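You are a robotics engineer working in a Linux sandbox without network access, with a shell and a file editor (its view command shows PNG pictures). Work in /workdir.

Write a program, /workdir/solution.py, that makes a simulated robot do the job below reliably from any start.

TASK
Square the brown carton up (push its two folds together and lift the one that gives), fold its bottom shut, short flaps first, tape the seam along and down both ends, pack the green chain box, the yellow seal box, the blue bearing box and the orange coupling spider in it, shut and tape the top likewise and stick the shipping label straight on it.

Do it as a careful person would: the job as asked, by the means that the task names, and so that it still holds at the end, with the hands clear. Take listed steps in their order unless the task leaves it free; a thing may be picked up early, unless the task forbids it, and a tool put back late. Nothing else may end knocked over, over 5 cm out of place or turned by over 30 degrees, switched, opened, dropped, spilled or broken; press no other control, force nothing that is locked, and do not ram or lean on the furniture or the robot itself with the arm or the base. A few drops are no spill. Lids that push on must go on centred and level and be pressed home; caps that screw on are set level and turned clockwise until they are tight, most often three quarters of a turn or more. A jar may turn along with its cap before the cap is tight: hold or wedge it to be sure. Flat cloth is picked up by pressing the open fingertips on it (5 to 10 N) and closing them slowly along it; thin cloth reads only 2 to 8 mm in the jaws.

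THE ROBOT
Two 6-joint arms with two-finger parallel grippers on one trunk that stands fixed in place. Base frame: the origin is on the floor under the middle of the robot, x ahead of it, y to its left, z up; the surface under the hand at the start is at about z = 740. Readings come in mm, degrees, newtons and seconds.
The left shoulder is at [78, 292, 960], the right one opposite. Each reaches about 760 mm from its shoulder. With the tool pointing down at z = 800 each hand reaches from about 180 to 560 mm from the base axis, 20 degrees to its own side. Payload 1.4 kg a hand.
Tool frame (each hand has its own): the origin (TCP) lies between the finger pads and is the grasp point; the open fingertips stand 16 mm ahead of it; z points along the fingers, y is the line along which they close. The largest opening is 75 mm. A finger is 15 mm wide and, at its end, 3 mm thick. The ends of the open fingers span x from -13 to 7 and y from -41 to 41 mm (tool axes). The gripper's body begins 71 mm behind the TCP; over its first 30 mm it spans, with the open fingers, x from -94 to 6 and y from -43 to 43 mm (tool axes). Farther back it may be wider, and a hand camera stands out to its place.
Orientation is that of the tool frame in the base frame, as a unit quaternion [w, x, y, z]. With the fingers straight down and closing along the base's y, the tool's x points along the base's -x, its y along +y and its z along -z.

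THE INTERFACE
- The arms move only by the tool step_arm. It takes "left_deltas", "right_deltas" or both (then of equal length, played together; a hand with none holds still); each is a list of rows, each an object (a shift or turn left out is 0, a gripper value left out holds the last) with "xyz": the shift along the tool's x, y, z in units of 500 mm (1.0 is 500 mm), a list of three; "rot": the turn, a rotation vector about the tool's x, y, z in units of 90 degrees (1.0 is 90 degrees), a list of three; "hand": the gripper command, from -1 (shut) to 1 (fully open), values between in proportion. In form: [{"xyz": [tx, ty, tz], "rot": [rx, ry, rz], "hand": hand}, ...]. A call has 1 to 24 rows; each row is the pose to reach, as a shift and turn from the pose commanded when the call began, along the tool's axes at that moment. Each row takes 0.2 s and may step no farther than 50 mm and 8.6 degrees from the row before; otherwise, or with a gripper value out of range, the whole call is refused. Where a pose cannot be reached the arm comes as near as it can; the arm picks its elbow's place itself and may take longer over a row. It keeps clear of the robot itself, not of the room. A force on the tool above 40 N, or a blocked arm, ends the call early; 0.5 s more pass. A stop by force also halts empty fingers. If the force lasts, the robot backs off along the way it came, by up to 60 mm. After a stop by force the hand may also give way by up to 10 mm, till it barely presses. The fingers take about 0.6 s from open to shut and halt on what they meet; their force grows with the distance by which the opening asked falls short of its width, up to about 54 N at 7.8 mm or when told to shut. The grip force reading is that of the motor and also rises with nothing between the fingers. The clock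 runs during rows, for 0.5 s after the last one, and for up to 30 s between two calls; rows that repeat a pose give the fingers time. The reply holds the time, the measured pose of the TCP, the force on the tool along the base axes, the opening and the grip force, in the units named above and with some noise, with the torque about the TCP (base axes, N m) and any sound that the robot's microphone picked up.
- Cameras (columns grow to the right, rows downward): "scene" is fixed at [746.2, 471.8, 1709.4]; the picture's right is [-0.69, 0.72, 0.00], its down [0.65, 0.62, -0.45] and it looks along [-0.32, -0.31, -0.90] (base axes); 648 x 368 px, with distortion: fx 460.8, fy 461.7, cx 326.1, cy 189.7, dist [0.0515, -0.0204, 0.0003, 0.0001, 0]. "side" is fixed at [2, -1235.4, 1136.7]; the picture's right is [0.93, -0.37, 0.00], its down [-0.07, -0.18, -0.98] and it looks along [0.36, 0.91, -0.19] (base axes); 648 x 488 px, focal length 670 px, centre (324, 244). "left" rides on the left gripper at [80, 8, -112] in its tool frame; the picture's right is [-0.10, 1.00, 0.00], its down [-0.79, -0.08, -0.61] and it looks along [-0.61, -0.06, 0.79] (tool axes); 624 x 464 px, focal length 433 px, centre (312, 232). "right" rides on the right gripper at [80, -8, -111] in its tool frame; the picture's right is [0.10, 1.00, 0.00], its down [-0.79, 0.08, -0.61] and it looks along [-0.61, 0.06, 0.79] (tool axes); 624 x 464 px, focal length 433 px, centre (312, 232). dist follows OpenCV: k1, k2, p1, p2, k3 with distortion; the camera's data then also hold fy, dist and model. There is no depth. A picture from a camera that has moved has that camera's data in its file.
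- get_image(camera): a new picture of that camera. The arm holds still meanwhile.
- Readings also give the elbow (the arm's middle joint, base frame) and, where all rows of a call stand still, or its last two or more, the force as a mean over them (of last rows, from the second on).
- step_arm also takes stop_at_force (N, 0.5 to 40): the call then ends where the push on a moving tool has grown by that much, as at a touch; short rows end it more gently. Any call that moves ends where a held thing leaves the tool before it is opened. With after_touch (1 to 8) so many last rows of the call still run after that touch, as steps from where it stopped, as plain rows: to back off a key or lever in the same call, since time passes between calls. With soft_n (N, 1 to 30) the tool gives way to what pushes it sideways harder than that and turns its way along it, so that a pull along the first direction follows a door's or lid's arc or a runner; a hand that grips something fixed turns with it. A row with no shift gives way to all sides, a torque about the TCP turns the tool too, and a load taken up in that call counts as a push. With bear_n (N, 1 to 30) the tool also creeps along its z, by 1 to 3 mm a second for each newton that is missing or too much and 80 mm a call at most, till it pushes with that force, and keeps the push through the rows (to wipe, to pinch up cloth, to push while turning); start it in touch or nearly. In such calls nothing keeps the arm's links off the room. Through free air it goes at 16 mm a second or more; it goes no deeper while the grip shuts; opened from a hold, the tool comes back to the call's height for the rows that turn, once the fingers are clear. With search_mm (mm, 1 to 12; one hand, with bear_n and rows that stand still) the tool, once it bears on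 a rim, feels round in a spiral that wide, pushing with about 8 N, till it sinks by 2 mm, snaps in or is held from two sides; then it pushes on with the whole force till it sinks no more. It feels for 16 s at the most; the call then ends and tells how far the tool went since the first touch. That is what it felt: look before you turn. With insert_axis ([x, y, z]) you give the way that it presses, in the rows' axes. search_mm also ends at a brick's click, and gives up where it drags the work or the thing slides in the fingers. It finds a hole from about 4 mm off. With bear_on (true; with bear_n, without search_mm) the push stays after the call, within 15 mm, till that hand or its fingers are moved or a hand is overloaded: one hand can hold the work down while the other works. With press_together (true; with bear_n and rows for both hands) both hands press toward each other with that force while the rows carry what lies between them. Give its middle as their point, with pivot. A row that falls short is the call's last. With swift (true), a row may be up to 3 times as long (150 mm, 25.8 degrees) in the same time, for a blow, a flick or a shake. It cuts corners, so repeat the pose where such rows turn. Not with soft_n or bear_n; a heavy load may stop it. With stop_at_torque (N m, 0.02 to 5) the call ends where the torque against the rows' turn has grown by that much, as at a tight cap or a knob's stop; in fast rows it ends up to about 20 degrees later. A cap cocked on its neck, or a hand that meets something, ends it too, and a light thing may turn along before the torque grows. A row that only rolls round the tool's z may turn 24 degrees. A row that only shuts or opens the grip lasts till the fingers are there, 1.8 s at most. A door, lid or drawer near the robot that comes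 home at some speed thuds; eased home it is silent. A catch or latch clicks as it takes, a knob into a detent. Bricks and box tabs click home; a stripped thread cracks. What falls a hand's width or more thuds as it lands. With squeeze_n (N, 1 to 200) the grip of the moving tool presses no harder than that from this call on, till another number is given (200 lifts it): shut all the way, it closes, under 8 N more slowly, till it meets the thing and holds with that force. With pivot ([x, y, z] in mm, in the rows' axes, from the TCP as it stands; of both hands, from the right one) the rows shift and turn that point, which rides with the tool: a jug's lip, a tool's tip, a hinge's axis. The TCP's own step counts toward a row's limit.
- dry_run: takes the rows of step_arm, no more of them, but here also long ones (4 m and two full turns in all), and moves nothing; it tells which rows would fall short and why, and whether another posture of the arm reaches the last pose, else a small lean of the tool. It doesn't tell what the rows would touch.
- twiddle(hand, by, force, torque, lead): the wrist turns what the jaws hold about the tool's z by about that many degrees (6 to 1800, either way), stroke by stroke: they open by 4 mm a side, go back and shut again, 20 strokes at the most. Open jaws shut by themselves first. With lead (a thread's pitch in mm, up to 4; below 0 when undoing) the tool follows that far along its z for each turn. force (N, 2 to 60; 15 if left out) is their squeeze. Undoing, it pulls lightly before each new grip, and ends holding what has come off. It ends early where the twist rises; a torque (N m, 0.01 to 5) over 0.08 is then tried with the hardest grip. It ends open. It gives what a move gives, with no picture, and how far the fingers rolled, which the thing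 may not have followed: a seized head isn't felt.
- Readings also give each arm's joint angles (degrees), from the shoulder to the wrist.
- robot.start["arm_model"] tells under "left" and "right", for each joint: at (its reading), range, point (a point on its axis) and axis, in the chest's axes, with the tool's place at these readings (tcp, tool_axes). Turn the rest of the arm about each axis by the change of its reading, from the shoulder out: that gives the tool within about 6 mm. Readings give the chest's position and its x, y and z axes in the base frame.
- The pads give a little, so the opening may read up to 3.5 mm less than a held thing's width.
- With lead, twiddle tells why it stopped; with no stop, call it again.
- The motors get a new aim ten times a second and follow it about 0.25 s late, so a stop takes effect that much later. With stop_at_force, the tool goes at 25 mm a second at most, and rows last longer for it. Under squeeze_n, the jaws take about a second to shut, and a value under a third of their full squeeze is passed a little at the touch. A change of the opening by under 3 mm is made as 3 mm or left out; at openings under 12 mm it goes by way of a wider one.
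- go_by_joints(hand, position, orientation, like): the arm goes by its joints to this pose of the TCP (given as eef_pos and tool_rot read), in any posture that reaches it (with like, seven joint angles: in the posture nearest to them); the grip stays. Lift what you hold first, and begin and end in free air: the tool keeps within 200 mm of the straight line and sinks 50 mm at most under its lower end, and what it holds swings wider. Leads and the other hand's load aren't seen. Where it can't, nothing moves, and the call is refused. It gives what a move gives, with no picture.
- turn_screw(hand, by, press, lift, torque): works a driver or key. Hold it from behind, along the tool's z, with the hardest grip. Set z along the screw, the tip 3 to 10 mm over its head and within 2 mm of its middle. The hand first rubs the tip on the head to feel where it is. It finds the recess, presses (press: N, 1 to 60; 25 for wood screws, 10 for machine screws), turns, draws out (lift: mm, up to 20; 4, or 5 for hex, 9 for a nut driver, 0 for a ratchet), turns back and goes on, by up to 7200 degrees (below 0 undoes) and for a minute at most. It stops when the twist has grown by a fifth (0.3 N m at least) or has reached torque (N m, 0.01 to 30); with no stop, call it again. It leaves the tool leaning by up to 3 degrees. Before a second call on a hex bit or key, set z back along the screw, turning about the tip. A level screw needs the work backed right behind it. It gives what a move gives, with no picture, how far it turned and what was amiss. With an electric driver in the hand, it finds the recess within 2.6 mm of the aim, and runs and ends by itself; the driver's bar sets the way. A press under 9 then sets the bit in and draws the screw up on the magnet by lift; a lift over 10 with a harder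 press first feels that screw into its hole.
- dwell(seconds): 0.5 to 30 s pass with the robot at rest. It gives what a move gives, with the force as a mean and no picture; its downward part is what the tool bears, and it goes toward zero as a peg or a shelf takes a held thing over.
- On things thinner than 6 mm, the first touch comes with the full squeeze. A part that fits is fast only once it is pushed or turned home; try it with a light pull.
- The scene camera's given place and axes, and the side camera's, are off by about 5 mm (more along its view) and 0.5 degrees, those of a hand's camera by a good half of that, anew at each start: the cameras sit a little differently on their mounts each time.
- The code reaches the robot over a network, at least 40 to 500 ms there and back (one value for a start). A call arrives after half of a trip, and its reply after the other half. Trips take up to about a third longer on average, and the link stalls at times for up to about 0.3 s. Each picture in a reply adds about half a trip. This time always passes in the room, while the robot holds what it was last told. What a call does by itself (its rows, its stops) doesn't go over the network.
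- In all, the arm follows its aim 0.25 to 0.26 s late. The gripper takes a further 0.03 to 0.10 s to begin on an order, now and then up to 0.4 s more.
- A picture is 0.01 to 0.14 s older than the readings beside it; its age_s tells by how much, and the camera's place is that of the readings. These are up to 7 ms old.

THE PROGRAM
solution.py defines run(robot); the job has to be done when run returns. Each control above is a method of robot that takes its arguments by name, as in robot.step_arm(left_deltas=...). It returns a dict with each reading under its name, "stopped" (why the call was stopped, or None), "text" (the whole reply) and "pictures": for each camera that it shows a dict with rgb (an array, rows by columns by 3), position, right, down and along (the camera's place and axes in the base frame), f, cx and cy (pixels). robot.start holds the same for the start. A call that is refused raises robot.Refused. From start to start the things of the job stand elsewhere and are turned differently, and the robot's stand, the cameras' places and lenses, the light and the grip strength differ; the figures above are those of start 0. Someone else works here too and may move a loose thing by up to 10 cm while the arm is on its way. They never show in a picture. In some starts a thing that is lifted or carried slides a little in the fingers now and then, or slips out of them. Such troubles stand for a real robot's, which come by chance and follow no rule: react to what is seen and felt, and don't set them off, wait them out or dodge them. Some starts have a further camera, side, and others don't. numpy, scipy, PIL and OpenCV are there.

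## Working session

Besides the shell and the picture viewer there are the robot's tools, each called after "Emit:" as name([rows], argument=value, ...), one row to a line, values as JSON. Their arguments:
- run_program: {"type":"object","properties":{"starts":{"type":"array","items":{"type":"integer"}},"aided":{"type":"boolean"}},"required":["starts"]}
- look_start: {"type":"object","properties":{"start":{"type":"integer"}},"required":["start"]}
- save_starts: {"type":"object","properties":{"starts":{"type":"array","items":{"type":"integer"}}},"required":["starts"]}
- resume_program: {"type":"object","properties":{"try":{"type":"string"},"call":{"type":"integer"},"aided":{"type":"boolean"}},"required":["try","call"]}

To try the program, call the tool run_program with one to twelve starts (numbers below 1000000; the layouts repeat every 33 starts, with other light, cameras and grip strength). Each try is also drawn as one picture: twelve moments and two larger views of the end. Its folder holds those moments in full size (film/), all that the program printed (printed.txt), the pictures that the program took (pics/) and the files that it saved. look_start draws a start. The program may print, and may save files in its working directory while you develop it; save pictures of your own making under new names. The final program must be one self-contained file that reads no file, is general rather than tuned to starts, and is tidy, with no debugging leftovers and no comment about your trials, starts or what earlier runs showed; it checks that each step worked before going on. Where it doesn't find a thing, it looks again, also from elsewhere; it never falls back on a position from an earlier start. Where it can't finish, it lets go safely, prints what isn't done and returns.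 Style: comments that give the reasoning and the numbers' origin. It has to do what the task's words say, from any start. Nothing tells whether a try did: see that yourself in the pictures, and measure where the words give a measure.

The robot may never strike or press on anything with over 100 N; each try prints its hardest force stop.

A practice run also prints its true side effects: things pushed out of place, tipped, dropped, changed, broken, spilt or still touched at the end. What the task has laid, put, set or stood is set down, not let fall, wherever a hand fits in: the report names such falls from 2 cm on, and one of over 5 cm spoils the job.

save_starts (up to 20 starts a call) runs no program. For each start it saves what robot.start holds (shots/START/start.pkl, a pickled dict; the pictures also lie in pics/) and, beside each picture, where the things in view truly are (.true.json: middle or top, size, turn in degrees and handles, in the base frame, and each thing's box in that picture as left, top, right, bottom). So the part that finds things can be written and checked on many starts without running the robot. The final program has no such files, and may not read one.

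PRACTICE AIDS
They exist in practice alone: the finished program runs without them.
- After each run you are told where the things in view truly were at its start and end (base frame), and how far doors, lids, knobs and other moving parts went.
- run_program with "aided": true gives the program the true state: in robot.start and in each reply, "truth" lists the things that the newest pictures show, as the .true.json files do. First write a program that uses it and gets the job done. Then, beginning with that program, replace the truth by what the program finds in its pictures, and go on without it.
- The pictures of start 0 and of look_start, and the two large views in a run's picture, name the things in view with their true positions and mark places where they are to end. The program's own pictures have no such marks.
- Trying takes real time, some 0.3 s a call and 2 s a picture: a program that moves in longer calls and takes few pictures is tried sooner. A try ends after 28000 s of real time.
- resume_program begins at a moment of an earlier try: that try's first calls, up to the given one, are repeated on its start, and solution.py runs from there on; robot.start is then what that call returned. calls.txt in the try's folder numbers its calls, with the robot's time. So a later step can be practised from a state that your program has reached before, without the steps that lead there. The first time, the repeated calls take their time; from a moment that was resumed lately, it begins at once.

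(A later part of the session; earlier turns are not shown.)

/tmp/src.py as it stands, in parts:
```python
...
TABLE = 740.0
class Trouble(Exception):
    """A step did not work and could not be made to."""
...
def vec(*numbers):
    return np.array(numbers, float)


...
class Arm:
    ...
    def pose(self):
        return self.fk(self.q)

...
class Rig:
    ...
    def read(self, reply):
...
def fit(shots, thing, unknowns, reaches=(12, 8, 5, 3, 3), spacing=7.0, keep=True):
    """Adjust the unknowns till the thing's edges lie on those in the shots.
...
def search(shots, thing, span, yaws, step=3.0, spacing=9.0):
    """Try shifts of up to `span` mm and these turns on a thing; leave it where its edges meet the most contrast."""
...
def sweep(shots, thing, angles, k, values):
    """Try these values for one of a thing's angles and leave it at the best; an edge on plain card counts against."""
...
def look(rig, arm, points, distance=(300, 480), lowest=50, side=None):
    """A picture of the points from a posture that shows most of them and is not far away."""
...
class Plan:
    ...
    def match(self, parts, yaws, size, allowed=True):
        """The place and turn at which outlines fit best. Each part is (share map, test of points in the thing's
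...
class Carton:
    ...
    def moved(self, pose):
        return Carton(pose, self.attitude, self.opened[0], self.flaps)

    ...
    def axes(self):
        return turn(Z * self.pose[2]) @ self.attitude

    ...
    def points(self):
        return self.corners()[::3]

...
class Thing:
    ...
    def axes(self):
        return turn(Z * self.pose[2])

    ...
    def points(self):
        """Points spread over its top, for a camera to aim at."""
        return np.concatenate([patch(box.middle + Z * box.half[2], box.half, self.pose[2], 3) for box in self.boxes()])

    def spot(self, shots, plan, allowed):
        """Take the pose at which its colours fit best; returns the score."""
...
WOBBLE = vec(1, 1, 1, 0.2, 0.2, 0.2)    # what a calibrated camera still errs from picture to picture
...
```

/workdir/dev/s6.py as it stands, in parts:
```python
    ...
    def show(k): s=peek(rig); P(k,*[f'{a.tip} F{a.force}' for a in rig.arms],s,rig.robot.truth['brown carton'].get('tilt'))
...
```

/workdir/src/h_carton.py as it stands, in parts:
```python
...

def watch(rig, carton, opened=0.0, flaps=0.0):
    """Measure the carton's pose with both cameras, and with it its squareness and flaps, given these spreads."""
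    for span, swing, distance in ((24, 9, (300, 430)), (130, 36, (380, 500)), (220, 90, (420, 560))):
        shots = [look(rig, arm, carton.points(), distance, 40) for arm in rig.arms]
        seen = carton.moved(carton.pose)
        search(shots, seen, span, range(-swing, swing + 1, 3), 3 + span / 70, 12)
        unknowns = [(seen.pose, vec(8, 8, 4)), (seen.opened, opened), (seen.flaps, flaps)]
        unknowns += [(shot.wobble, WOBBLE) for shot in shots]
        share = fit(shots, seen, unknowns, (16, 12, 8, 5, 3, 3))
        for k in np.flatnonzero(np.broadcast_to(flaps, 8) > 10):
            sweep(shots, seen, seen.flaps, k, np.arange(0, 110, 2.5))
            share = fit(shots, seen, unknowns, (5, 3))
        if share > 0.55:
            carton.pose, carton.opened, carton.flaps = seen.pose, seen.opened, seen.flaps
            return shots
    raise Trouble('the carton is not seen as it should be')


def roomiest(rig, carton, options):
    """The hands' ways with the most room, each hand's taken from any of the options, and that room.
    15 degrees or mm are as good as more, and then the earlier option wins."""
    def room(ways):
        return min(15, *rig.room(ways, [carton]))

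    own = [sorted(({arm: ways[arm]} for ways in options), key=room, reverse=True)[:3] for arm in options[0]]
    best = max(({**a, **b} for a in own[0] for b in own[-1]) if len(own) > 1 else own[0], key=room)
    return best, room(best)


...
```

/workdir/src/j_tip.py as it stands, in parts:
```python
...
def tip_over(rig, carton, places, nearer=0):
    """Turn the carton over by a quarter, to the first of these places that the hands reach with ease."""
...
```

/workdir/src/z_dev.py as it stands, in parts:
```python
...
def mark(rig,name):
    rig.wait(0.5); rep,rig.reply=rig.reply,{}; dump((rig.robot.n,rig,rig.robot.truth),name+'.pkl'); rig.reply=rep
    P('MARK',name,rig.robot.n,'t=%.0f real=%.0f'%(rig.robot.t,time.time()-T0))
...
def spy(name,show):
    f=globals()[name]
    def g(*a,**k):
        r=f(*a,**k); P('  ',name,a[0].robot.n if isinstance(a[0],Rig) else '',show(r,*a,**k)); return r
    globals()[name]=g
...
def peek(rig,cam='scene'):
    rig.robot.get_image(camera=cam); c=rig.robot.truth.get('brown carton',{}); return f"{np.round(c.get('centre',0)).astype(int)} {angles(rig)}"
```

```bash
cd /workdir && cat src/i_square.py src/j_tip.py src/k_flaps.py src/l_tape.py
```

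```text
def at_fold(arm, carton, point, force=None, tilt=42, pitch=0, opening=5):
    """Aim that sets the upper edge of the fingertips on a point of a fold; a flat face would lock the fold."""
    R = tool(carton.pose[2] - 90, -pitch, tilt * arm.side)
    opening = opening if arm.name == 'right' else 0
    return at_tip(point + (3 + opening / 2) * arm.side * R[:, 1], R, opening, force)


def fold_point(arm):
    return arm.tip - (3 + arm.opening / 2) * arm.side * arm.pose[1][:, 1]


def take_folds(rig, carton, tilt):
    """Bring the fingertips up against both folds. The push has a lever of only 3 mm there and must meet the hinge
    lines within 2 mm. They lie 3.4 and 8.6 mm high, so the tips slide in along the bench, the left ones shut
    and the right ones 5 mm apart: tilted, their upper edges then have just these heights."""
    def aims(gap, up, down=0, push=0):
        return {arm: at_fold(arm, carton, vec(*carton.pose[:2], levels[arm] + up) - along * arm.side * (half + gap),
                             along * arm.side * push - Z * down, tilt) for arm in rig.arms}

    along, half = carton.axes[:, 0], (LONG + SHORT * cos(carton.opened[0])) / 2
    levels = {rig.left: TABLE + 6 * sin(tilt), rig.right: TABLE + 11 * sin(tilt)}
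    best_ways(rig, carton, [{arm: [aim] for arm, aim in aims(18, 0).items()}])
    bring(rig, aims(18, 55))
    rig.move(aims(18, 10), 15)
    rig.settle(aims(18, 10))
    rig.move(aims(18, -2, 2.5), 5, hold=2)
    levels = {arm: fold_point(arm)[2] for arm in rig.arms}
    if carton.opened[0] > 4:
        levels[rig.right] += SHORT * (sin(carton.opened[0]) - sin(2)) + 2
    rig.move(aims(12, 0, 1.5), 5, hold=1)
    rig.move({arm: [aims(0, 0, 1.5, push)[arm] for push in (0, 6)] for arm in rig.arms}, 4, hold=1)


def push_folds(rig, carton, tilt):
    """Push the folds together and lift the right one. Returns the left fold's place if the carton opens."""
    left, right = rig.arms
    a, c = fold_point(left), fold_point(right)

    def push(rise, force):
        low = a + Z * 5 * (rise > 0)
        line = unit(vec(*c[:2], max(c[2], a[2] + 5 + rise)) - low)
        return {left: at_fold(left, carton, low, line * force, tilt),
                right: at_fold(right, carton, low + line * norm(c - a), -line * force, tilt)}

    # Lifted, the upper layer's weight no longer holds it shut, and it gives at 10 to 13 N; over 22 the tips slip.
    for force in (7, 10, 13, 16):
        rig.move(push(28, force), 8, hold=2)
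    before = norm(left.tip - right.tip)
    for force in (10, 19):
        rig.move(push(95, force), 8, hold=2)
        # Opened that far, the folds are 20 mm closer; far more means that a tip has slipped off.
        closer = before - norm(left.tip - right.tip)
        if closer > 11:
            return a if closer < 55 and fold_point(left)[2] < a[2] + 35 else None
    rig.move(push(95, 6), 12)
    rig.move(push(0, 4), 10)
    return None


def swing_open(rig, carton, a):
    """Lead the right fold round the lower corner till the carton leans over to the left as far as it goes (135
    degrees): from there it springs back to about square."""
    left, right = rig.arms
    along = carton.axes[:, 0]

    def corner(angle, reach=SHORT):
        return a + along * (LONG + reach * cos(angle)) + Z * reach * sin(angle)

    def lead(angle, push, press):
        force = unit(a - corner(angle)) * push + unit(corner(angle, 0) - corner(angle)) * press
        share = np.clip((angle - 45) / 45, 0, 1)
        return at_fold(right, carton, corner(angle, SHORT + 3 * share), force, 42 - 10 * share, 15 * share)

    def lean_on(angle, press, reach=SHORT + 4):
        return at_fold(right, carton, corner(angle, reach), -Z * press - along * press / 9, 32, 15)

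    stages = ((50, 7, 2), (60, 5, 3), (70, 4, 5), (80, 4, 7), (90, 3, 9))
    rig.move({left: [at_fold(left, carton, a + Z, along * push) for _, push, _ in stages],
              right: [lead(*stage) for stage in stages]}, 10, hold=1)
    rig.move({left: [at_fold(left, carton, a - along * 15 + Z * 4), at_fold(left, carton, a - along * 40 + Z * 90, tilt=25)],
              right: [lean_on(92, 10)] * 2}, 14)
    rig.go(left, REST, 75)
    rig.move({right: [lean_on(angle, 9) for angle in range(100, 141, 10)]}, 8)
    rig.wait(7)
    rig.move({right: [lean_on(angle, 3) for angle in range(130, 95, -10)]
              + [lean_on(90, 0, SHORT + 8), lean_on(82, 0, SHORT + 20), lean_on(80, 0, SHORT + 60)]}, 10)
    carton.pose[:2], carton.opened[0] = (a + along * LONG / 2)[:2], 88


def square_up(rig, carton):
    for tilt in (42, 47, 37, 42, 52):
        take_folds(rig, carton, tilt)
        a = push_folds(rig, carton, tilt)
        if a is not None:
            swing_open(rig, carton, a)
            watch(rig, carton, opened=8)
            return
        rig.move({arm: [at_fold(arm, carton, fold_point(arm) - carton.axes[:, 0] * arm.side * 15 + Z * up) for up in (0, 60)]
                  for arm in rig.arms}, 12)
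        carton.opened[0] = 6
        watch(rig, carton, opened=6)
        slide_flat(rig, carton)
    raise Trouble('the folds did not give')


def tipping(rig, carton, place, pitch, swing, roll, nearer):
    """Ways to take the carton between the shut fingertips by its left and right walls, turn it over by a quarter,
    near side up, and set it down at a place; and the carton as it then lies. Pressed at the walls' middles, it does
    not shear; `nearer` moves the tips from there toward the side that ends on top. The wrists turn it by `swing`
    degrees in the air, which is as far as they go, and then roll it the rest of the way over its lowest edge."""
    start, across = carton.middle, bearing(carton.wall(Y)[2])
    ahead, corners = heading(across - 90), carton.corners() - start
    edge = ahead * (corners @ ahead).max() + Z * (TABLE - start[2])

    def turned(angle):
        return turn(Z * (90 - across) * min(1, angle / swing)) @ turn(heading(across) * angle)

    def aim(arm, angle, rise, gap=0, force=0):
        _, wall, out = carton.wall(Y * arm.side)
        spin, share = turned(angle), min(1, angle / swing)
        foot = (1 - share) * (start + edge) + share * (place + turned(90) @ edge)
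        R = turned(min(angle, swing)) @ tool(across + 90, -pitch, roll * arm.side)
        point = vec(*foot[:2], TABLE + rise) + spin @ (wall - start - edge + out * (BOARD / 2 + gap) - ahead * nearer)
        return at_tip(point + 3 * arm.side * R[:, 1], R, 0, -spin @ out * force)

    ways = {arm: [aim(arm, 0, 0, 32), aim(arm, 0, 0, 14), aim(arm, 0, 0, 0, 1), aim(arm, 0, 0, 0, 8)]
            + [aim(arm, angle, 18, 0, 8) for angle in np.linspace(0, swing, 8)]
            + [aim(arm, angle, -3, 0, 8) for angle in np.linspace(swing, 90, 4)]
            + [aim(arm, 90, -1, 2), aim(arm, 90, 0, 15), aim(arm, 90, 0, 30)] for arm in rig.arms}
    return ways, Carton((*place[:2], 0), turned(90) @ carton.axes, carton.opened[0], carton.flaps)


def tip_over(rig, carton, places, nearer=0):
    """Turn the carton over by a quarter, to the first of these places that the hands reach with ease."""
    best = (-2, None, None)
    for place in places:
        for swing in (84, 74, 64):
            options = [tipping(rig, carton, place, pitch, swing, roll, nearer)
                       for roll in (38, 46) for pitch in (60, 70, 50, 80)]
            ways, room = roomiest(rig, carton, [ways for ways, _ in options])
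            if best[0] < 8 and room > best[0] + 2:
                best = room, ways, options[0][1]
        if best[0] >= 8:
            break
    _, ways, after = best
    if ways is None:
        raise Trouble('there is no room to turn the carton over')
    bring(rig, part(ways, 0))
    rig.move(part(ways, 1), 15)
    rig.settle(part(ways, 1), 2.5, 2)
    rig.move(part(ways, 2, 4), 8, hold=1)
    rig.move(part(ways, 4, -7), 14, hold=1)
    rig.move(part(ways, -7, -3), 6, hold=1)
    rig.move(part(ways, -3, 99), 10)
    carton.pose, carton.attitude = after.pose, after.attitude


def turning(rig, carton, place, seam, side, lean, shift):
    """The left hand's way to take the standing carton by a long flap and slide it to a place and a heading."""
    start, was = carton.middle, carton.lengthwise(seam)
    _, hinge, _ = carton.flap(heading(was + side))

    def aim(share, up, opening):
        spin = turn(Z * (seam - was) * share)
        tip = hinge - start + Z * (FLAP - 26 + up) + heading(was) * shift
        middle = vec(*(start + (place - start) * share)[:2], start[2])
        return at_tip(middle + spin @ tip, spin @ tool(was, -lean), opening)

    return {rig.left: [aim(0, 60, 36), aim(0, 0, 36)] + [aim(share, 0, 0) for share in np.linspace(0, 1, 8)]
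            + [aim(1, 0, 36), aim(1, 60, 36)]}


def turn_to(rig, carton, place, seam):
    """Bring the standing carton to a place, with its length along the heading `seam`."""
    for _ in range(4):
        spin = wrap(seam - carton.lengthwise(seam))
        if abs(spin) < 7 and norm((place - carton.middle)[:2]) < 15:
            return
        ways = best_ways(rig, carton, [turning(rig, carton, place, seam, side, lean, shift)
                                       for shift in (20, 55, -20) for lean in (35, 45, 25) for side in (90, -90)])
        bring(rig, part(ways, 0))
        rig.settle(part(ways, 0), 2.5, 2)
        rig.move(part(ways, 1), 12)
        rig.grip(rig.left, 0, squeeze_n=18)
        rig.move(part(ways, 2, -2), 16, hold=1)
        rig.settle(part(ways, -3), 2.5, 1)
        rig.grip(rig.left, 36, squeeze_n=200)
        rig.move(part(ways, -1), 15)
        carton.pose = vec(*place[:2], carton.pose[2] + spin)
        watch(rig, carton, opened=3, flaps=upper_flaps(carton, 3, 0))
    raise Trouble('the carton could not be turned')


def upper_flaps(carton, long, short):
    """A value for each of the eight flaps: these for the upper ones, 0 for the lower."""
    return np.roll([long, short, long, short, 0, 0, 0, 0], 4 * int(carton.axes[2, 2] < 0))


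def on_flap(hinge, inward, angle, reach, off=0.0):
    """A point on or off a flap's outer face, and the way to push there."""
    normal = inward * cos(angle) - Z * sin(angle)
    return hinge + (inward * sin(angle) + Z * cos(angle)) * reach - normal * (BOARD / 2 + off), normal


def creasing(arm, carton, overfold, pitch):
    """One hand's way to fold a short flap. A crease springs back by over 60 degrees, so the inner finger leads the
    flap into the carton, the outer one goes down outside the wall, and the two pinch the crease."""
    k, hinge, inward = carton.flap(Y * arm.side)
    near = bearing(inward) - 90 * arm.side
    R, hinge = tool(near, -pitch), hinge + heading(near) * 15
    jaws, depth = 64, 28

    def lead(angle, off=0, force=5):
        point, normal = on_flap(hinge, inward, angle, 52, off)
        return at_tip(point - inward * (jaws / 2 + 3), R, jaws, normal * force)

    def pinch(opening, outside):
        return at_tip(hinge - Z * depth + inward * (opening / 2 - outside), R, opening, -Z * 4)

    first = max(0, carton.flaps[k] - 15)
    shut = BOARD + (BOARD + depth * sin(180 - overfold)) / cos(180 - overfold) - 2.5
    above, away = (at_tip(hinge + Z * 110 + inward * inside, tool(near, -pitch - 14), jaws) for inside in (-55, 16))
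    return ([above if first < 30 else away, lead(first, 24 if first < 30 else 10, 0), lead(first, 6, 1)]
            + [lead(angle) for angle in np.linspace(first + 10, 100, 7)]
            + [pinch(jaws, 16), pinch(40, 7), pinch(shut, 2), pinch(40, 7), pinch(jaws, 16), lead(100, 0, 3), lead(75, 10, 0), away])


def fold_short_flaps(rig, carton):
    """Fold both short flaps till they stay level: below 85 degrees they would jam the long ones."""
    overfold = {arm: 157 for arm in rig.arms}
    for _ in range(4):
        ways = best_ways(rig, carton, [{arm: creasing(arm, carton, overfold[arm], pitch) for arm in rig.arms}
                                       for pitch in (17, 22)])
        bring(rig, part(ways, 0))
        rig.move(part(ways, 1), 15)
        rig.settle(part(ways, 1), 2.0, 2)
        rig.move(part(ways, 2, -7), 9, hold=1)
        rig.move(part(ways, -7, -5), 4, hold=8, squeeze_n=200)
        rig.move(part(ways, -5, 99), 10)
        numbers = {arm: carton.flap(Y * arm.side)[0] for arm in rig.arms}
        carton.flaps[list(numbers.values())] = 88
        watch(rig, carton, opened=3, flaps=upper_flaps(carton, 3, 12))
        if all(carton.flaps[k] > 84.5 for k in numbers.values()):
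            return
        for arm, k in numbers.items():
            overfold[arm] = np.clip(overfold[arm] + 91 - carton.flaps[k], 130, 172)
    raise Trouble('the short flaps do not stay folded')


def fold_long_flap(rig, carton, arm):
    """Push a long flap shut while the other hand backs the light carton at the wall just opposite. The flap takes
    up to 9 N, and the tip slides on it unless the push is square to it. So the hand goes in small steps, each from
    the angle reached and with the force that it took."""
    seam, back = carton.lengthwise(SEAM), rig.other(arm)
    _, hinge, inward = carton.flap(heading(seam - 90 * arm.side))

    def aims(tools, angle, force=0, off=0, up=0, slid=0):
        point, normal = on_flap(hinge + Z * up + inward * slid, inward, angle, np.interp(angle, (30, 80), (58, 48)), off + 2)
        wall = hinge + inward * (SHORT + 1.5 * BOARD + 2 + off + slid * (off > 0)) + Z * (up - 16)
        return {arm: at_tip(point, tools[arm], 0, normal * force),
                back: at_tip(wall, tools[back], 0, -inward * force * max(0.15, cos(angle)))}

    def ways(pitch, roll):
        tools = {hand: tool(seam, -pitch, roll * hand.side) for hand in rig.arms}
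        stages = [aims(tools, 0, 0, 30, 30), aims(tools, 0, 0, 14)] + [aims(tools, angle, 7) for angle in (0, 45, 90)]
        return {hand: [stage[hand] for stage in stages] for hand in rig.arms}

    way = best_ways(rig, carton, [ways(pitch, roll) for pitch in (30, 40, 20) for roll in (42, 36, 50)])
    tools = {hand: way[hand][0].R for hand in rig.arms}
    bring(rig, part(way, 0))
    rig.move(part(way, 1), 12)
    rig.settle(part(way, 1), 2.0, 2)
    angle, force, slid = 0, 2.0, 0
    for _ in range(32):
        goal = min(90, angle + np.interp(angle, (25, 50), (6, 12)))
        rig.move(aims(tools, goal, force, slid=slid), 6)
        slid = (back.tip - hinge) @ inward - (SHORT + 1.5 * BOARD + 2)
        inside, high = (arm.tip - hinge) @ inward - slid, (arm.tip - hinge)[2]
        angle = math.degrees(math.atan2(inside, high)) + 3
        if angle > 84 or not 25 < math.hypot(inside, high) < FLAP + 4:
            break
        force = np.clip(force + 0.25 * (goal - angle), 2, 13)
    if angle > 84:
        rig.move(aims(tools, 92, 9, slid=slid), 6, hold=8)
    stages = [aims(tools, angle * 0.75, 2, slid=slid), aims(tools, angle * 0.5, 0, 8, slid=slid),
              aims(tools, angle * 0.4, 0, 40, 25)]
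    rig.move({hand: [stage[hand] for stage in stages] for hand in rig.arms}, 10)
    carton.pose[:2] += inward[:2] * slid


def fold_long_flaps(rig, carton):
    """Crease both long flaps. They spring back to about 52 degrees, from where one hand can shut both."""
    for _ in range(5):
        flaps = {arm: carton.flap(heading(SEAM - 90 * arm.side))[0] for arm in rig.arms}
        left = [arm for arm, k in flaps.items() if carton.flaps[k] < 43]
        if not left:
            return
        for arm in left:
            fold_long_flap(rig, carton, arm)
            carton.flaps[flaps[arm]] = 52
        watch(rig, carton, opened=3, flaps=upper_flaps(carton, 12, 0))
    raise Trouble('the long flaps do not fold')


# -------------------------------------------------------------------- taping

DOWN = 50.0     # how far the tape goes down the end walls; the card shows about 45 mm


class InHand:
    """The gun as it sits in a hand: `slip` holds how far the grasp is shifted and turned, in the gun's axes."""

    def __init__(self, arm, planned):
        self.arm, self.planned, self.slip = arm, planned, np.zeros(6)
        self.beside = []

    @property
    def grasp(self):
        return Grasp(self.planned.p + self.slip[:3], turn(self.slip[3:]) @ self.planned.R)

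    def point(self, local):
        (p, R), grasp = self.arm.pose, self.grasp
        return p + R @ grasp.R.T @ (local - grasp.p)

    def blocks(self):
        axes = self.arm.pose[1] @ self.grasp.R.T
        return self.beside + [(self.point(middle - Z * TABLE), axes @ own, half)
                              for middle, own, half in Thing('tape gun').blocks()]

    def measure(self, rig, carton, sides):
        """Measure it against the carton, with both in the other hand's pictures: the tape sticks only within about
        12 mm of the seam, and the two arms together err as much. False if it is not made out."""
        gun = [self.point(vec(x, y, 29)) for x, y in ((108, -60), (100, -40), (55, -30), (0, -55), (0, 55))]
        points = np.vstack([gun * 2, patch(carton.middle + Z * HINGE[LONG], (LONG / 2, SHORT / 2), carton.lengthwise(0), 3)])
        shots = [look(rig, rig.other(self.arm), points, (330, 440), 20, side) for side in sides]
        for shot in shots:
            shot.hiding = [part[:-len(self.arm.load)] for part in shot.hiding]
        cameras = [(shot.wobble, 4 * WOBBLE) for shot in shots] + [(carton.flaps, upper_flaps(carton, 3, 0))]
        fit(shots, carton, cameras, (24, 16, 10, 6, 4))
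        self.beside = []
        for k, span in ((4, 30), (0, 24), (1, 14), (4, 30)):
            sweep(shots, self, self.slip, k, np.arange(-span, span + 1, 2.0))
        slip = [(self.slip, vec(8, 8, 8, 2, 4, 2))]
        share = fit(shots, self, slip, (12, 8, 5, 3), 5.0)
        self.beside = carton.blocks()
        return min(share, fit(shots, self, slip + cameras[:-1], (4, 3, 3), 5.0)) > 0.42


def take_gun(rig, gun):
    keep_off = [Box(rig.bench.spot, (190, 230, 100))]
    for _ in range(4):
        if not usable(rig, rig.right, gun, [TAPING_GRASP]):
            set_aside(rig, rig.right, gun, carrying_grasps(), keep_off, [TAPING_GRASP])
        if pick(rig, rig.right, gun, TAPING_GRASP):
            return InHand(rig.right, TAPING_GRASP)
    raise Trouble('the tape gun could not be picked up')


class Stroke:
    """The gun's way over the carton. Places are those of the roller's axis: `u` along the seam from its middle,
    `z` above the carton's top. The gun leans toward where it goes; `push` acts that way and `press` downward."""

    END = LONG / 2 + BOARD + ROLLER_RADIUS

    def __init__(self, rig, carton, held):
        self.rig, self.carton, self.held = rig, carton, held
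        self.seam = carton.lengthwise(SEAM)
        self.along, self.top = heading(self.seam), carton.middle + Z * (HINGE[LONG] + BOARD)

    def aim(self, u, z, lean, push=0, press=0):
        axes = frame(np.cross(Z, self.along), x=-Z * cos(lean) - self.along * sin(lean))
        force = self.along * push - Z * press
        # The pads let the roller give way by 1.7 mm a newton, which the readings do not show.
        roller = self.top + self.along * u + Z * z + axes[:, 1] * 1.7 * (force @ axes[:, 1])
        aim = self.held.grasp.aim(roller - axes @ ROLLER, axes)
        aim.pushes = [(roller, force), (roller - axes @ (ROLLER + (20, 10, -29)), Z * GUN_WEIGHT)]
        return aim

    def roll(self, *stages, step=5):
        """Go through the stages and trim out the roller's error across its push. Returns how far it has gone
        beyond the last one along the push."""
        arm = self.rig.right
        if not self.rig.move({arm: [self.aim(*stage) for stage in stages]}, step, hold=1):
            raise Trouble('the tape gun was stopped')
        roller, force = self.aim(*stages[-1]).pushes[0]
        error, way = roller - self.held.point(ROLLER), force / max(norm(force), 0.01)
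        self.rig.correct(arm, np.clip(0.6 * (error - way * (error @ way)), -5, 5))
        return -error @ way

    def hold(self, u, aside, tools, opening, force):
        """Press the flaps down with the left hand at a point of the top; returns its way there."""
        rig, arm = self.rig, self.rig.left
        point = self.top + self.along * u + heading(self.seam - 90) * aside
        ways = best_ways(rig, self.carton, [
            {arm: [at_tip(point + Z * up, tool(self.seam, -pitch, roll), opening, -Z * force * (up == 0))
                   for up in ((75, 60, 0) if opening else (50, 15, 0))]} for pitch, roll in tools])
        rig.go(arm, ways[arm][0])
        rig.move(part(ways, 1), 12)
        rig.settle(part(ways, 1), 2.0, 2)
        rig.move(part(ways, 2), 8, hold=2)
        # A carton that stands on its flaps sways with the hand.
        rig.correct(arm, (point - arm.tip) * (1, 1, 0))
        rig.move(part(ways, 2), hold=1)
        return ways[arm]

    def let_go(self, way):
        self.rig.move({self.rig.left: [way[1], at_tip(way[0].pushes[0][0] + self.along * 15, way[0].R)]}, 10)

    def up_the_wall(self):
        u, radius = -self.END, ROLLER_RADIUS
        self.roll((u - 25, -DOWN, 12), step=12)
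        self.roll((u - 10, -DOWN, 12))
        self.roll((u, -DOWN, 12, 3.5))
        self.roll((u, -DOWN / 2, 12, 3.5), step=4)
        self.roll((u, -4, 12, 3.5), step=4)
        self.roll((u + 3, 8, 12, 3), (u + 8, radius, 12, 2.2, 1), (u + 14, radius, 12, 1.2, 2.5), (u + 26, radius, 13, 0, 3.5), step=3)

    def along_the_top(self, *places):
        for u, lean in places:
            self.top -= Z * self.roll((u, ROLLER_RADIUS, lean, 0, 4))

    def down_the_wall(self):
        for u in np.arange(-20, 20, 4) + self.END:
            if self.roll((u, ROLLER_RADIUS, 48, 0, 4), step=4) > 9:
                break
        else:
            raise Trouble('the roller does not find the edge')
        # Pushed at the wall, the leaning gun rides up by some 10 mm, and must not get back on the edge.
        u = self.END - 3
        self.roll((u + 5, -18, 48), step=4)
        for z, push in ((-18, 2.5), (-20, 3.5), (-DOWN * 0.7, 3.5), (-DOWN, 3.5)):
            u -= self.roll((u, z, 48, -push), step=4)
        return u
```

```bash
cd /workdir && cat src/z_dev.py dev/s7.py dev/v.py dev/build.sh dev/lg.sh dev/t9.py dev/t6.py; ls runs | tail -8
```

```text
import pickle,os,io,time,traceback
np.set_printoptions(precision=1,suppress=True,linewidth=200)
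LOG=open('log.txt','w'); T0=time.time()
def P(*a): print(*a,file=LOG,flush=True)
class Counted:
    def __init__(s,r,n=0): s._r=r; s.n=n; s.start=r.start; s.Refused=r.Refused; s.truth={t['name']:t for t in r.start.get('truth',[])}; s.fresh=dict(s.truth); s.t=r.start.get('time_s',0)
    def __getattr__(s,k):
        f=getattr(s._r,k)
        def g(**a):
            s.n+=1; r=f(**a); T={t['name']:t for t in r.get('truth',[])}
            if k!='get_image' and 'left_eef_pos' in r:
                s.t=r['time_s']
                ex={k_[:40]:v for k_,v in r.items() if not k_.startswith(('left_','right_','chest','left joints','right joints','hardest','stops so')) and k_ not in('arm_model','time_s','text','pictures','truth','stopped')}
                who='/'.join(fr.name for fr in traceback.extract_stack()[:-1] if fr.name not in('run','play','g','<module>','<listcomp>') and 'solution' in fr.filename)[-60:]
                with open('trace.txt','a') as f_: print(s.n,round(r['time_s']),who,*[f"{h[0].upper()}{np.round(r[h+'_eef_pos']).astype(int)} F{np.round(r[h+'_force']).astype(int)} g{r[h+'_grip_width']:.0f}" for h in('left','right')],r.get('stopped') or '',ex or '',file=f_)
                if r.get('stopped') or (ex and not(list(ex)==['heard'] and set(ex['heard'].split(', '))<={'rip','snap'})): P(' !',s.n,who[-40:],(r.get('stopped') or '')[:70],str(ex or '')[:130])
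            s.truth.update(T); s.fresh=dict(s.fresh,**T) if k=='get_image' else T
            return r
        return g
class Pk(pickle.Pickler):
    def persistent_id(s,o):
        if isinstance(o,Counted): return 'ROBOT'
        if isinstance(o,type) and o.__name__ in('Rig','Arm','Box','Thing','Carton','Bench','Grasp','Aim','Shot') : return o.__name__
def dump(o,f):
    with open(f,'wb') as f: Pk(f).dump(o)
def load(f,robot=None):
    u=pickle.Unpickler(open(f,'rb')); u.persistent_load=lambda k: robot if k=='ROBOT' else globals()[k]; return u.load()
def mark(rig,name):
    rig.wait(0.5); rep,rig.reply=rig.reply,{}; dump((rig.robot.n,rig,rig.robot.truth),name+'.pkl'); rig.reply=rep
    P('MARK',name,rig.robot.n,'t=%.0f real=%.0f'%(rig.robot.t,time.time()-T0))
_snap=snap
def snap(rig,arm):
    s=_snap(rig,arm)
    with open('shots.pkl','ab') as f: pickle.dump((rig.robot.n,arm.name,s.reading,cv2.imencode('.jpg',s.rgb,[1,97])[1],s.hiding),f)
    return s
def spy(name,show):
    f=globals()[name]
    def g(*a,**k):
        r=f(*a,**k); P('  ',name,a[0].robot.n if isinstance(a[0],Rig) else '',show(r,*a,**k)); return r
    globals()[name]=g
def tr(rig,name):
    t=rig.robot.truth.get({'tape gun':'red tape gun','label feeder':'shipping label'}.get(name,name)); 
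    return (np.round(t.get('centre',t.get('top'))).astype(int).tolist(),t['yaw']) if t else ''
def angles(rig):
    return ' '.join(''.join(w[0] for w in n.split()[2:])+f"={t['now']:.0f}" for n,t in sorted(rig.robot.truth.items()) if 'now' in t and 'carton' in n and (abs(t['now'])>2.5) and ('flap' in n or 'left wall' in n))
_fit=fit; SHARE=[0]
def fit(*a,**k): SHARE[0]=_fit(*a,**k); return SHARE[0]
spy('sight',lambda r,rig,t,s:f'{t.name[:6]} {r} {SHARE[0]:.2f} {t.pose} {tr(rig,t.name)}')
spy('pick',lambda r,rig,a,t,g:f'{t.name[:6]} {r} g{a.opening:.0f}')
spy('put',lambda r,rig,a,g,p:f'{p}')
spy('watch',lambda r,rig,c,*a,**k:f'{SHARE[0]:.2f} {c.pose} op{c.opened} {np.round(c.flaps).astype(int) if c.flaps.any() else ""} | {angles(rig)}')
FROM=None; UNTIL=None
def run(robot):
    r=Counted(robot)
    try:
        if FROM:
            r.n,rig,T=load('/workdir/runs/'+FROM+'.pkl',r); r.truth=dict(T,**r.truth); rig.reply={}
        else: rig=Rig(r)
        main(rig)
    except Exception:
        P(traceback.format_exc()[-700:])
        try: mark(rig,'crash')
        except Exception: pass
def steps(rig,*L):
    for f in L:
        f(rig,*rig.things[-1:]); mark(rig,f.__name__)
def verbose(show):
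    """log a line after every play()"""
    f=Rig.play
    def g(rig,*a,**k):
        r=f(rig,*a,**k); who=[fr.name for fr in traceback.extract_stack()[:-1] if 'solution' in fr.filename and fr.name not in('move','g','shift','grip')][-1]
        if who not in('go',): P('   ',rig.robot.n,who,show(rig))
        return r
    Rig.play=g
def peek(rig,cam='scene'):
    rig.robot.get_image(camera=cam); c=rig.robot.truth.get('brown carton',{}); return f"{np.round(c.get('centre',0)).astype(int)} {angles(rig)}"
FROM='046_start17/gun'
def main(rig):
    carton=rig.things[-1]; gun=rig.things[0]
    s=Stroke(rig,carton,InHand(rig.right,TAPING_GRASP)); t0=s.top.copy()
    f=s.roll
    def roll(*a,**k):
        n=len(rig.heard); e=f(*a,**k); r=s.held.point(ROLLER)-t0
        if a[-1][0]>80: P(rig.robot.n,np.round(a[-1]).astype(int).tolist(),np.round([r@s.along,r@heading(s.seam-90),r[2]]).astype(int).tolist(),round(e),rig.heard[n:] or '')
        return e
    s.roll=roll
    def true():
        peek(rig); T=rig.robot.truth; c=np.add(T['brown carton']['centre'],T['brown carton back wall']['centre'])/2; a=heading(T['brown carton']['yaw']+180)
        r=np.array(T['red tape gun']['centre'])-c-Z*54.5; m=s.held.point(vec(-30.5,-9.5,29))-t0
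        P('  true',np.round([r@a,r@np.cross(a,Z),r[2]]),'model',np.round([m@s.along,m@heading(s.seam-90),m[2]]),c,angles(rig))
    rig.go(rig.left,REST); s.roll((-s.END-25,25,12)); s.roll((-s.END-25,25,12))
    ok=s.held.measure(rig,carton,(s.seam-10,s.seam-50)); P('held',ok,SHARE[0],s.held.slip); true()
    way=s.hold(80,0,[(p,0) for p in (35,45,25)],62,14); P(rig.left.tip-t0)
    s.up_the_wall(); s.along_the_top((-75,14),(-45,15),(-15,15))
    s.let_go(way); way=s.hold(-10,58,[(p,r) for p in (25,35,15) for r in (24,32)],0,12); P(rig.left.tip-t0)
    s.along_the_top((15,22),(40,32),(65,41),(88,48)); true(); u=s.down_the_wall(); true()
    rig.dev=(s.top,s.held.slip,u,way); mark(rig,'end')
    for lean in (44,40,36,32,28,24,20):
        du=25*cos(lean)-11*sin(lean)
        s.roll((u-12+max(12,du),-DOWN,lean,-2))
        if any('snap' in h for h in rig.heard[-1:]): break
    s.roll((s.END+30,-30,30)); s.roll((s.END+40,60,25),step=15); P(peek(rig)); s.let_go(way); mark(rig,'cut')
    put(rig,rig.right,TAPING_GRASP,gun.pose.copy()); rig.go(rig.right,REST)
    for arm,e in ((rig.left,1),):
        look(rig,arm,patch(s.top+s.along*80*e-Z*20,(50,50)),(250,330),20,s.seam+90-90*e)
    mark(rig,'taped')
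import sys,os,pickle,glob,types,numpy as np,cv2
src=''.join(open(f).read() for f in sorted(glob.glob('/workdir/src/[a-y]_*.py')))
S=types.ModuleType('S'); exec(compile(src,'src','exec'),S.__dict__)
open('/tmp/src.py','w').write(src)
np.set_printoptions(precision=1,suppress=True,linewidth=200)
def pk(f):
    f=open(f,'rb'); L=[]
    while True:
        try: L.append(pickle.load(f))
        except EOFError: return L
def q_of(arm,pc):
    # joint readings from the picture's own camera data
    place=np.array(pc['position']); A=np.array([pc['right'],pc['down'],pc['along']]).T
    q0=np.array([0,0,100,70,90,0.]); c,a=arm.camera(q0,np.zeros(6)); p,R=arm.fk(q0)
    tool=A@a.T@R
    return arm.ik(place-tool@(R.T@(c-p)),tool)[0]
def draw(shot,blocks,col=(0,255,255),im=None,sp=4):
    im=shot.rgb.copy() if im is None else im
    cam=shot.camera; i,l,n=blocks.edges(shot,cam,sp)
    if len(i):
        for u,v in S.project(cam,blocks.place(i,l))[0]: im[int(round(v)),int(round(u))]=col
    return im
def mont(ims,cols,sc=1,f='/tmp/m.png'):
    ims=[cv2.resize(i,None,fx=sc,fy=sc,interpolation=cv2.INTER_AREA if sc<1 else cv2.INTER_CUBIC) for i in ims]
    h=max(i.shape[0] for i in ims); w=max(i.shape[1] for i in ims)
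    M=np.zeros((h*((len(ims)+cols-1)//cols),w*cols,3),np.uint8)
    for j,i in enumerate(ims): M[h*(j//cols):h*(j//cols)+i.shape[0],w*(j%cols):w*(j%cols)+i.shape[1]]=i
    cv2.imwrite(f,M[...,::-1])
NOB=(np.zeros((1,3)),np.zeros(1))
def over(d):
    sh,cal,c0,c,T=pickle.load(open(f'/workdir/runs/{d}/over.pkl','rb')); arms={h:S.Arm(h) for h in('left','right')}
    for a,k in zip(arms.values(),cal): a.offset,a.seat,a.mount,a.bench_tone=k
    return arms,[S.Shot(arms[h],q,rgb,hid) for h,q,rgb,hid in sh],c,T
def ortho(shots,low,high,cell,z,yaw=0,org=(0,0),mode='median'):
    pl=S.Plan(low,high,cell); P=np.dstack([pl.xy@S.turn(S.Z*yaw)[:2,:2].T+org,np.full(pl.xy.shape[:2],z)]); L=[]
    for s in shots:
        uv=S.project(s.camera,P.reshape(-1,3))[0].reshape(pl.xy.shape); im=np.float32(s.sample(s.rgb,uv)); im[~S.lookup(s.clear,uv)]=np.nan; L.append(im)
    import warnings; warnings.simplefilter('ignore')
    return np.ascontiguousarray(np.uint8(np.nan_to_num(np.nanmedian(L,0)))[::-1,::-1])
import json
def truth(st):
    T={}
    for f in sorted(glob.glob(f'/workdir/shots/{st}/pics/*.true.json')):
        j=json.load(open(f)); j=j if isinstance(j,list) else next(v for v in j.values() if isinstance(v,list))
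        T.update({t['name']:t for t in j})
    return T
def layout(st):
    """a Rig with the true layout of a start (bench edges and card guessed)"""
    from fake import Fake
    T=truth(st); rig=S.Rig(Fake(st)); c=T.get('carton leaflet')
    B=json.load(open('/workdir/dev/benches.json')).get(str(st))
    rig.bench=S.Bench(*B[:3]); x,y,yaw=B[3:]; ax=S.turn(S.Z*yaw); le=ax@S.turn(S.Y*26)
    rig.fixtures+=[S.Box(S.vec(x,y,740)+le@S.vec(15,0,150),(20,215,152),le),S.Box(S.vec(x,y,740)+ax@S.vec(115,0,60),(85,215,60),ax)]
    for n in ('tape gun','label feeder',*S.GOODS):
        t=S.Thing(n); tt=T[{'tape gun':'red tape gun','label feeder':'shipping label'}.get(n,n)]
        t.pose[:]=*tt.get('centre',tt.get('top'))[:2],tt['yaw']+90*('label' in n)
        if n=='tape gun': t.pose[:2]+=(t.axes@[30.5,9.5,0])[:2]
        rig.things.append(t)
    tt=T['brown carton']; rig.things.append(S.Carton((*(np.array(tt['centre'][:2])+75*S.heading(tt['yaw'])[:2]),tt['yaw'])))
    return rig
def load(f):
    u=pickle.Unpickler(open('/workdir/runs/'+f+'.pkl','rb')); u.persistent_load=lambda k: None if k=='ROBOT' else getattr(S,k); return u.load()[1]
def shots(d,rig):
    return {n:S.Shot(getattr(rig,h),q,cv2.imdecode(j,1),hid) for n,h,q,j,hid in pk(f'/workdir/runs/{d}/shots.pkl')}
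#!/bin/bash
# dev/build.sh [dev file]  -> solution.py ; without argument builds the final program
cd /workdir
if [ -n "$1" ]; then cat src/[a-y]_*.py src/z_dev.py "$@" > solution.py; else cat src/[a-y]_*.py > solution.py; fi
python3 -m py_compile solution.py
#!/bin/bash
d=$(ls -d /workdir/runs/* | tail -1); n=$(basename $d | cut -c1-3)
for d in /workdir/runs/${n}_*; do echo "== $(basename $d)"; grep -v '^  File\|^    [~^]\|^    [a-z]' $d/log.txt | tail -n ${1:-60} | cut -c1-${2:-190}; done
from v import *
rig=load('049_start17/taped'); rig.fixtures=rig.fixtures[:3]; rig.things=[]; V=S.vec; a=rig.left
def sp(x,y,tw,lean,ahead,z,roll=20):
    r=[]
    for side in (1,-1):
        c=V(x,y,z)+S.heading(tw)*ahead
        L=[S.at_tip(c+S.heading(tw+90)*side*30,S.tool(tw,lean,roll*side)),S.at_tip(c+S.Z*30,S.tool(tw,lean)),S.at_tip(V(*c[:2],965),S.tool(tw,lean))]
        r+=[a.ik(l.p,l.R)[1] for l in L]
    return np.array(r)
for x in (390,420,445):
  for y in (100,160,220,280):
    best=max(((min(sp(x,y,tw,15,24,768).min(),sp(x,y,tw,8,14,795).min()),tw) for tw in range(-180,180,5)))
    print(x,y,np.round(best),sp(x,y,best[1],15,24,768).round())
from v import *
for st in (0,17):
  rig=load('041_start17/square_up'); print(rig.bench.front,rig.bench.spot); rig.fixtures=rig.fixtures[:3]
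  for W in (430,470):
    V=S.vec
    c=S.Carton((W+10,130,-90),opened=90)
    def best(c,place,nearer=0):
        for swing in (84,74,64):
            row=[]
            for roll in (38,46):
                for pitch in (50,60,70,80):
                    w,after=S.tipping(rig,c,place,pitch,swing,roll,nearer); rig.things=[c]
                    row.append('%d/%d'%rig.room(w,[c]))
            print(W,swing,row)
        return after
    c=best(c,V(W,20,740)); print()
    k=c.lengthwise(160); c.pose[2]+=160-k; c.flaps[:4]=90
    c=best(c,V(W-20,20,740)); print(np.round(c.axes)[:,2]);
    c=best(c,V(W,20,740),20); print(np.round(c.axes)[:,2]);
  break
042_start17
043_start17
044_start17
045_start17
046_start17
047_start17
048_start17
049_start17
```

```bash
cd /workdir && ls runs/049_start17 runs/049_start17/film; cat runs/049_start17/log.txt | cut -c1-160 | tail -40; tail -70 runs/049_start17/trace.txt | cut -c1-150 | awk '{print $1,$2,$3,$NF,$(NF-1),$(NF-2)}' | grep -i "rip\|snap"
```

```text
runs/049_start17:
calls.txt
cut.pkl
end.pkl
film
film.png
log.txt
pics
printed.txt
shots.pkl
solution.py
taped.pkl
trace.txt

runs/049_start17/film:
00_548s.png
01_566s.png
02_566s.png
03_597s.png
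04_597s.png
05_619s.png
06_619s.png
07_628s.png
08_628s.png
09_635s.png
10_635s.png
11_663s.png
held True 0.7663865546218488 [-1.7  4.   2.1  0.   1.  -1.4]
  true [-164.    0.  178.] model [-163.    1.  174.] [459.5  52.5 866. ] bbf=50 fbf=50 lbf=88 lw=88 rbf=88
[-83.3  35.8  -9.6]
 ! 365 main/let_go/move  {'left hand out of reach, approached as fa': 'row 10 (row 10: the arm would meet the other arm; short by 5.0 mm and 0.0 degrees)'}
[28.6 50.3 -5.4]
373 [88, 12, 48, 0, 4] [93, -4, 7] -1 ['rip, rip']
  true [166.   0. 142.] model [163.  -5. 136.] [457.5  45.5 866. ] bbf=90 btf=-4 fbf=90 lbf=90 lw=88 rbf=90
375 [100, 12, 48, 0, 4] [115, -7, -9] 16 
376 [122, -18, 48] [123, 2, -22] 0 
377 [117, -18, 48, -2] [112, -1, -18] 3 
378 [114, -20, 48, -4] [110, 1, -20] 1 ['rip']
379 [113, -35, 48, -4] [110, 1, -31] 0 ['rip']
380 [113, -50, 48, -4] [110, 1, -48] 0 ['rip']
  true [186.   6.  88.] model [177.  -1.  84.] [457.5  44.5 866. ] bbf=90 btf=-4 fbf=90 lbf=90 lw=88 rbf=90
MARK end 382 t=629 real=126
383 [113, -50, 44, -2] [112, 2, -51] -1 ['snap']
384 [150, -30, 30] [147, 3, -30] 0 
385 [160, 60, 25] [160, 2, 61] 0 
[427 -26 866] bbf=90 btf=-4 fbf=90 lbf=90 lw=88 rbf=90
MARK cut 388 t=639 real=140
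   put 396 [ 634.5 -431.2  -70.4]
MARK taped 400 t=662 real=164
358 583 main/up_the_wall/roll/roll/move 'rip'} {'heard': g22
359 585 main/up_the_wall/roll/roll/move 'rip'} {'heard': g22
360 587 main/up_the_wall/roll/roll/move 'rip'} {'heard': g22
361 590 main/up_the_wall/roll/roll/move 'rip'} {'heard': g22
362 592 main/along_the_top/roll/roll/move 'rip'} {'heard': g22
363 594 main/along_the_top/roll/roll/move rip'} 'rip, {'heard':
364 597 main/along_the_top/roll/roll/move 'rip'} {'heard': g22
370 610 main/along_the_top/roll/roll/move rip'} rip, 'rip,
371 613 main/along_the_top/roll/roll/move 'rip'} {'heard': g22
372 616 main/along_the_top/roll/roll/move 'rip'} {'heard': g22
373 619 main/along_the_top/roll/roll/move rip'} 'rip, {'heard':
378 624 main/down_the_wall/roll/roll/move 'rip'} {'heard': g22
379 626 main/down_the_wall/roll/roll/move 'rip'} {'heard': g22
380 628 main/down_the_wall/roll/roll/move 'rip'} {'heard': g22
383 630 main/roll/roll/move 'snap'} {'heard': g22
395 652 main/put/grip g49 0] 0
```

View /workdir/runs/049_start17/film/11_663s.png

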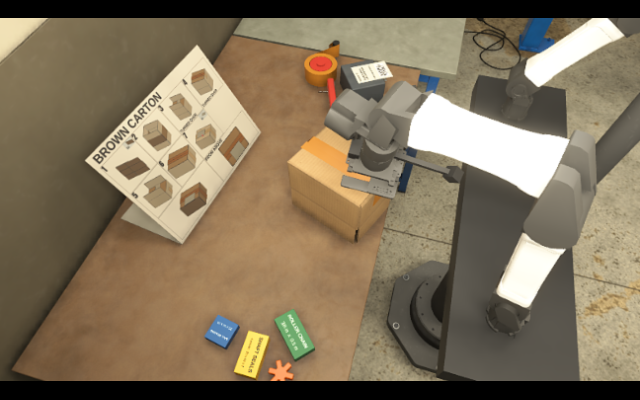

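```bash
cd /workdir && python3 - <<'E'
import re
p='src/h_carton.py'; s=open(p).read()
old=s[s.index('def watch('):s.index('def roomiest(')]
new='''def match(shots, carton, span, swing, opened, flaps):
    """A copy of the carton fitted to the shots, and the share of its edges that they show."""
    seen = carton.moved(carton.pose)
    for shot in shots:
        shot.wobble[:] = 0
    search(shots, seen, span, range(-swing, swing + 1, 3), 3 + span / 70, 12)
    unknowns = [(seen.pose, vec(8, 8, 4)), (seen.opened, opened), (seen.flaps, flaps)]
    unknowns += [(shot.wobble, WOBBLE) for shot in shots]
    share = fit(shots, seen, unknowns, (16, 12, 8, 5, 3, 3))
    for k in np.flatnonzero(np.broadcast_to(flaps, 8) > 10):
        sweep(shots, seen, seen.flaps, k, np.arange(0, 110, 2.5))
        share = fit(shots, seen, unknowns, (5, 3))
    return share, seen


def watch(rig, carton, opened=0.0, flaps=0.0, otherwise=()):
    """Measure the carton's pose with the free hands' cameras, and with it its squareness and flaps, given these
    spreads. If it is not seen at once, it is sought farther afield, and also lying as one of `otherwise`."""
    for span, swing, distance in ((24, 9, (300, 430)), (130, 36, (380, 500)), (220, 90, (420, 560))):
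        shots = [look(rig, arm, carton.points(), distance, 40) for arm in rig.arms if not arm.held]
        share, seen = max((match(shots, guess, span, swing, opened, flaps) for guess in [carton, *otherwise * (span > 24)]),
                          key=lambda found: found[0])
        if share > 0.55:
            vars(carton).update(vars(seen))
            return shots
    raise Trouble('the carton is not seen as it should be')


'''
s=s.replace(old,new); open(p,'w').write(s)
p='src/j_tip.py'; s=open(p).read()
s=s.replace('''    carton.pose, carton.attitude = after.pose, after.attitude
''','''    before = carton.moved(after.pose + (0, 0, carton.pose[2]))
    carton.pose, carton.attitude = after.pose, after.attitude
    watch(rig, carton, opened=3, flaps=3, otherwise=[before])


def stand(rig, carton, bottom):
    """Tip the carton till its bottom faces up (1) or down (-1)."""
    for _ in range(6):
        if carton.axes[2, 2] * bottom > 0.9:
            return
        lying = abs(carton.axes[2, 2]) < 0.5
        # Its far side must stay clear of the card, and its near side on the bench.
        x = max(rig.bench.spot[0] - 20 * (not lying), rig.bench.front + 120)
        tip_over(rig, carton, [vec(x + dx, 20, TABLE) for dx in (0, -20)], 20 * (lying and bottom < 0))
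    raise Trouble('the carton could not be turned over')
''')
open(p,'w').write(s)
E
cat > dev/s8.py <<'E'
FROM='049_start17/taped'
def main(rig):
    carton=rig.things[-1]; carton.flaps[:4]=90
    watch(rig,carton,opened=3)
    spy('tip_over',lambda r,rig,c,*a:peek(rig))
    spy('roomiest',lambda r,*a:round(r[1]))
    stand(rig,carton,-1); mark(rig,'up')
E
dev/build.sh dev/s8.py
```

```text
(no output)
```

Emit:
resume_program(try="049_start17", call=400, aided=true)

```text
start 17: the program ran to its end; ended at 733 s after 32 calls; force stops 0; side effects: none; picture: runs/050_start17/film.png
truly, at the start (base frame, mm): brown carton middle [461.0, 97.0, 742.0], turned -66.0 degrees; green chain box middle [470.0, 394.0, 752.0], turned 174.0 degrees; brown carton inside top [421.0, 79.0, 818.0], turned -66.0 degrees; yellow seal box middle [598.0, 308.0, 755.0], turned -13.0 degrees; blue bearing box middle [627.0, 459.0, 750.0], turned -10.0 degrees; orange coupling spider middle [653.0, 94.0, 749.0], turned -169.0 degrees; shipping label middle [478.0, -413.0, 815.0], turned -58.0 degrees; brown carton back bottom flap middle [442.0, -76.0, 751.0], turned to 0.0 degrees (shut 90.0, open 0.0); brown carton front bottom flap middle [380.0, 61.0, 742.0], turned to 0.0 degrees (shut 90.0, open 0.0); brown carton left bottom flap middle [371.0, 90.0, 748.0], turned to 0.0 degrees (shut 90.0, open 0.0); brown carton right bottom flap middle [458.0, -102.0, 744.0], turned to -0.0 degrees (shut 90.0, open 0.0); brown carton back wall middle [523.0, -39.0, 751.0], turned to 178.0 degrees (shut 90.0, open 0.0); brown carton left wall middle [449.0, 125.0, 748.0], turned to 2.0 degrees (shut 90.0, open 0.0); red tape gun middle [506.0, -234.0, 769.0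], turned -2.0 degrees; brown carton back top flap middle [604.0, -2.0, 751.0], turned to 0.0 degrees (shut 90.0, open 0.0); brown carton left top flap middle [526.0, 160.0, 748.0], turned to 0.0 degrees (shut 90.0, open 0.0)
truly, at the end (base frame, mm): brown carton middle [441.0, -54.0, 792.0], turned 178.0 degrees; green chain box middle [469.0, 421.0, 752.0], turned 136.0 degrees; brown carton inside top [444.0, 23.0, 748.0], turned 178.0 degrees; yellow seal box middle [542.0, 488.0, 755.0], turned 91.0 degrees; blue bearing box middle [627.0, 459.0, 750.0], turned -10.0 degrees; orange coupling spider middle [471.0, 506.0, 749.0], turned 121.0 degrees; shipping label middle [478.0, -413.0, 815.0], turned -58.0 degrees; brown carton right top flap middle [336.0, 26.0, 877.0], turned to 1.0 degrees (shut 90.0, open 0.0); brown carton front top flap middle [441.0, -53.0, 881.0], turned to 1.1 degrees (shut 90.0, open 0.0); brown carton back top flap middle [442.0, 100.0, 881.0], turned to -1.0 degrees (shut 90.0, open 0.0); brown carton right wall middle [335.0, 26.0, 792.0], turned to 88.4 degrees (shut 90.0, open 0.0); brown carton back wall middle [442.0, 100.0, 792.0], turned to 91.6 degrees (shut 90.0, open 0.0); brown carton left top flap middle [549.0, 20.0, 877.0], turned to 0.0 degrees (shut 90.0, open 0.0); brown carton right bottom flap middle [373.0, 26.0, 746.0], turned to 90.0 degrees (shut 90.0, open 0.0); brown carton back bottom flap middle [441.0, 62.0, 742.0], turned to 90.3 degrees (shut 90.0, open 0.0); brown carton front bottom flap middle [443.0, -16.0, 742.0], turned to 90.2 degrees (shut 90.0, open 0.0)
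truly, parts that move: brown carton back bottom flap turns from 90 (shut) to 0 (open) degrees: 0 at the start, 0 to 90.3 on the way, 90.3 at the end; brown carton front bottom flap turns from 90 (shut) to 0 (open) degrees: 0 at the start, 0 to 90.4 on the way, 90.2 at the end; brown carton left bottom flap turns from 90 (shut) to 0 (open) degrees: 0 at the start, 0 to 90.1 on the way, 90 at the end; brown carton right bottom flap turns from 90 (shut) to 0 (open) degrees: -0 at the start, -0 to 90.3 on the way, 90 at the end; brown carton back wall turns from 90 (shut) to 0 (open) degrees: 178 at the start, 91.6 to 178 on the way, 91.6 at the end; brown carton left wall turns from 90 (shut) to 0 (open) degrees: 2 at the start, 2 to 88.4 on the way, 88.4 at the end; brown carton back top flap turns from 90 (shut) to 0 (open) degrees: 0 at the start, -4.1 to 1.6 on the way, -1 at the end; brown carton left top flap turns from 90 (shut) to 0 (open) degrees: 0 at the start, 0 to 0 on the way, 0 at the end
```

```bash
cd /workdir && dev/lg.sh 40 200
```

```text
== 050_start17
   watch 404 0.70 [446.4  43.5  67.4] op[88.6] [90 90 90 90  0  0  0  0] | bbf=90 fbf=90 lbf=90 lw=88 rbf=90
   roomiest 404 15
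   roomiest 404 15
   roomiest 404 15
   watch 416 0.72 [429.3  17.6  -2. ] op[90.] [90 90 90 90  2  0 -2 -1] | bbf=90 fbf=90 lbf=90 lw=88 rbf=90
   tip_over 416 [442 -52 848] bbf=90 fbf=90 lbf=90 lw=88 rbf=90
   roomiest 417 15
   roomiest 417 15
   roomiest 417 15
   watch 430 0.78 [427.8  16.9  -2.7] op[88.7] [93 90 89 89  2  2 -1  1] | bbf=90 fbf=90 lbf=90 lw=88 rbf=90
   tip_over 430 [441 -54 792] bbf=90 fbf=90 lbf=90 lw=88 rbf=90
MARK up 432 t=733 real=213
```

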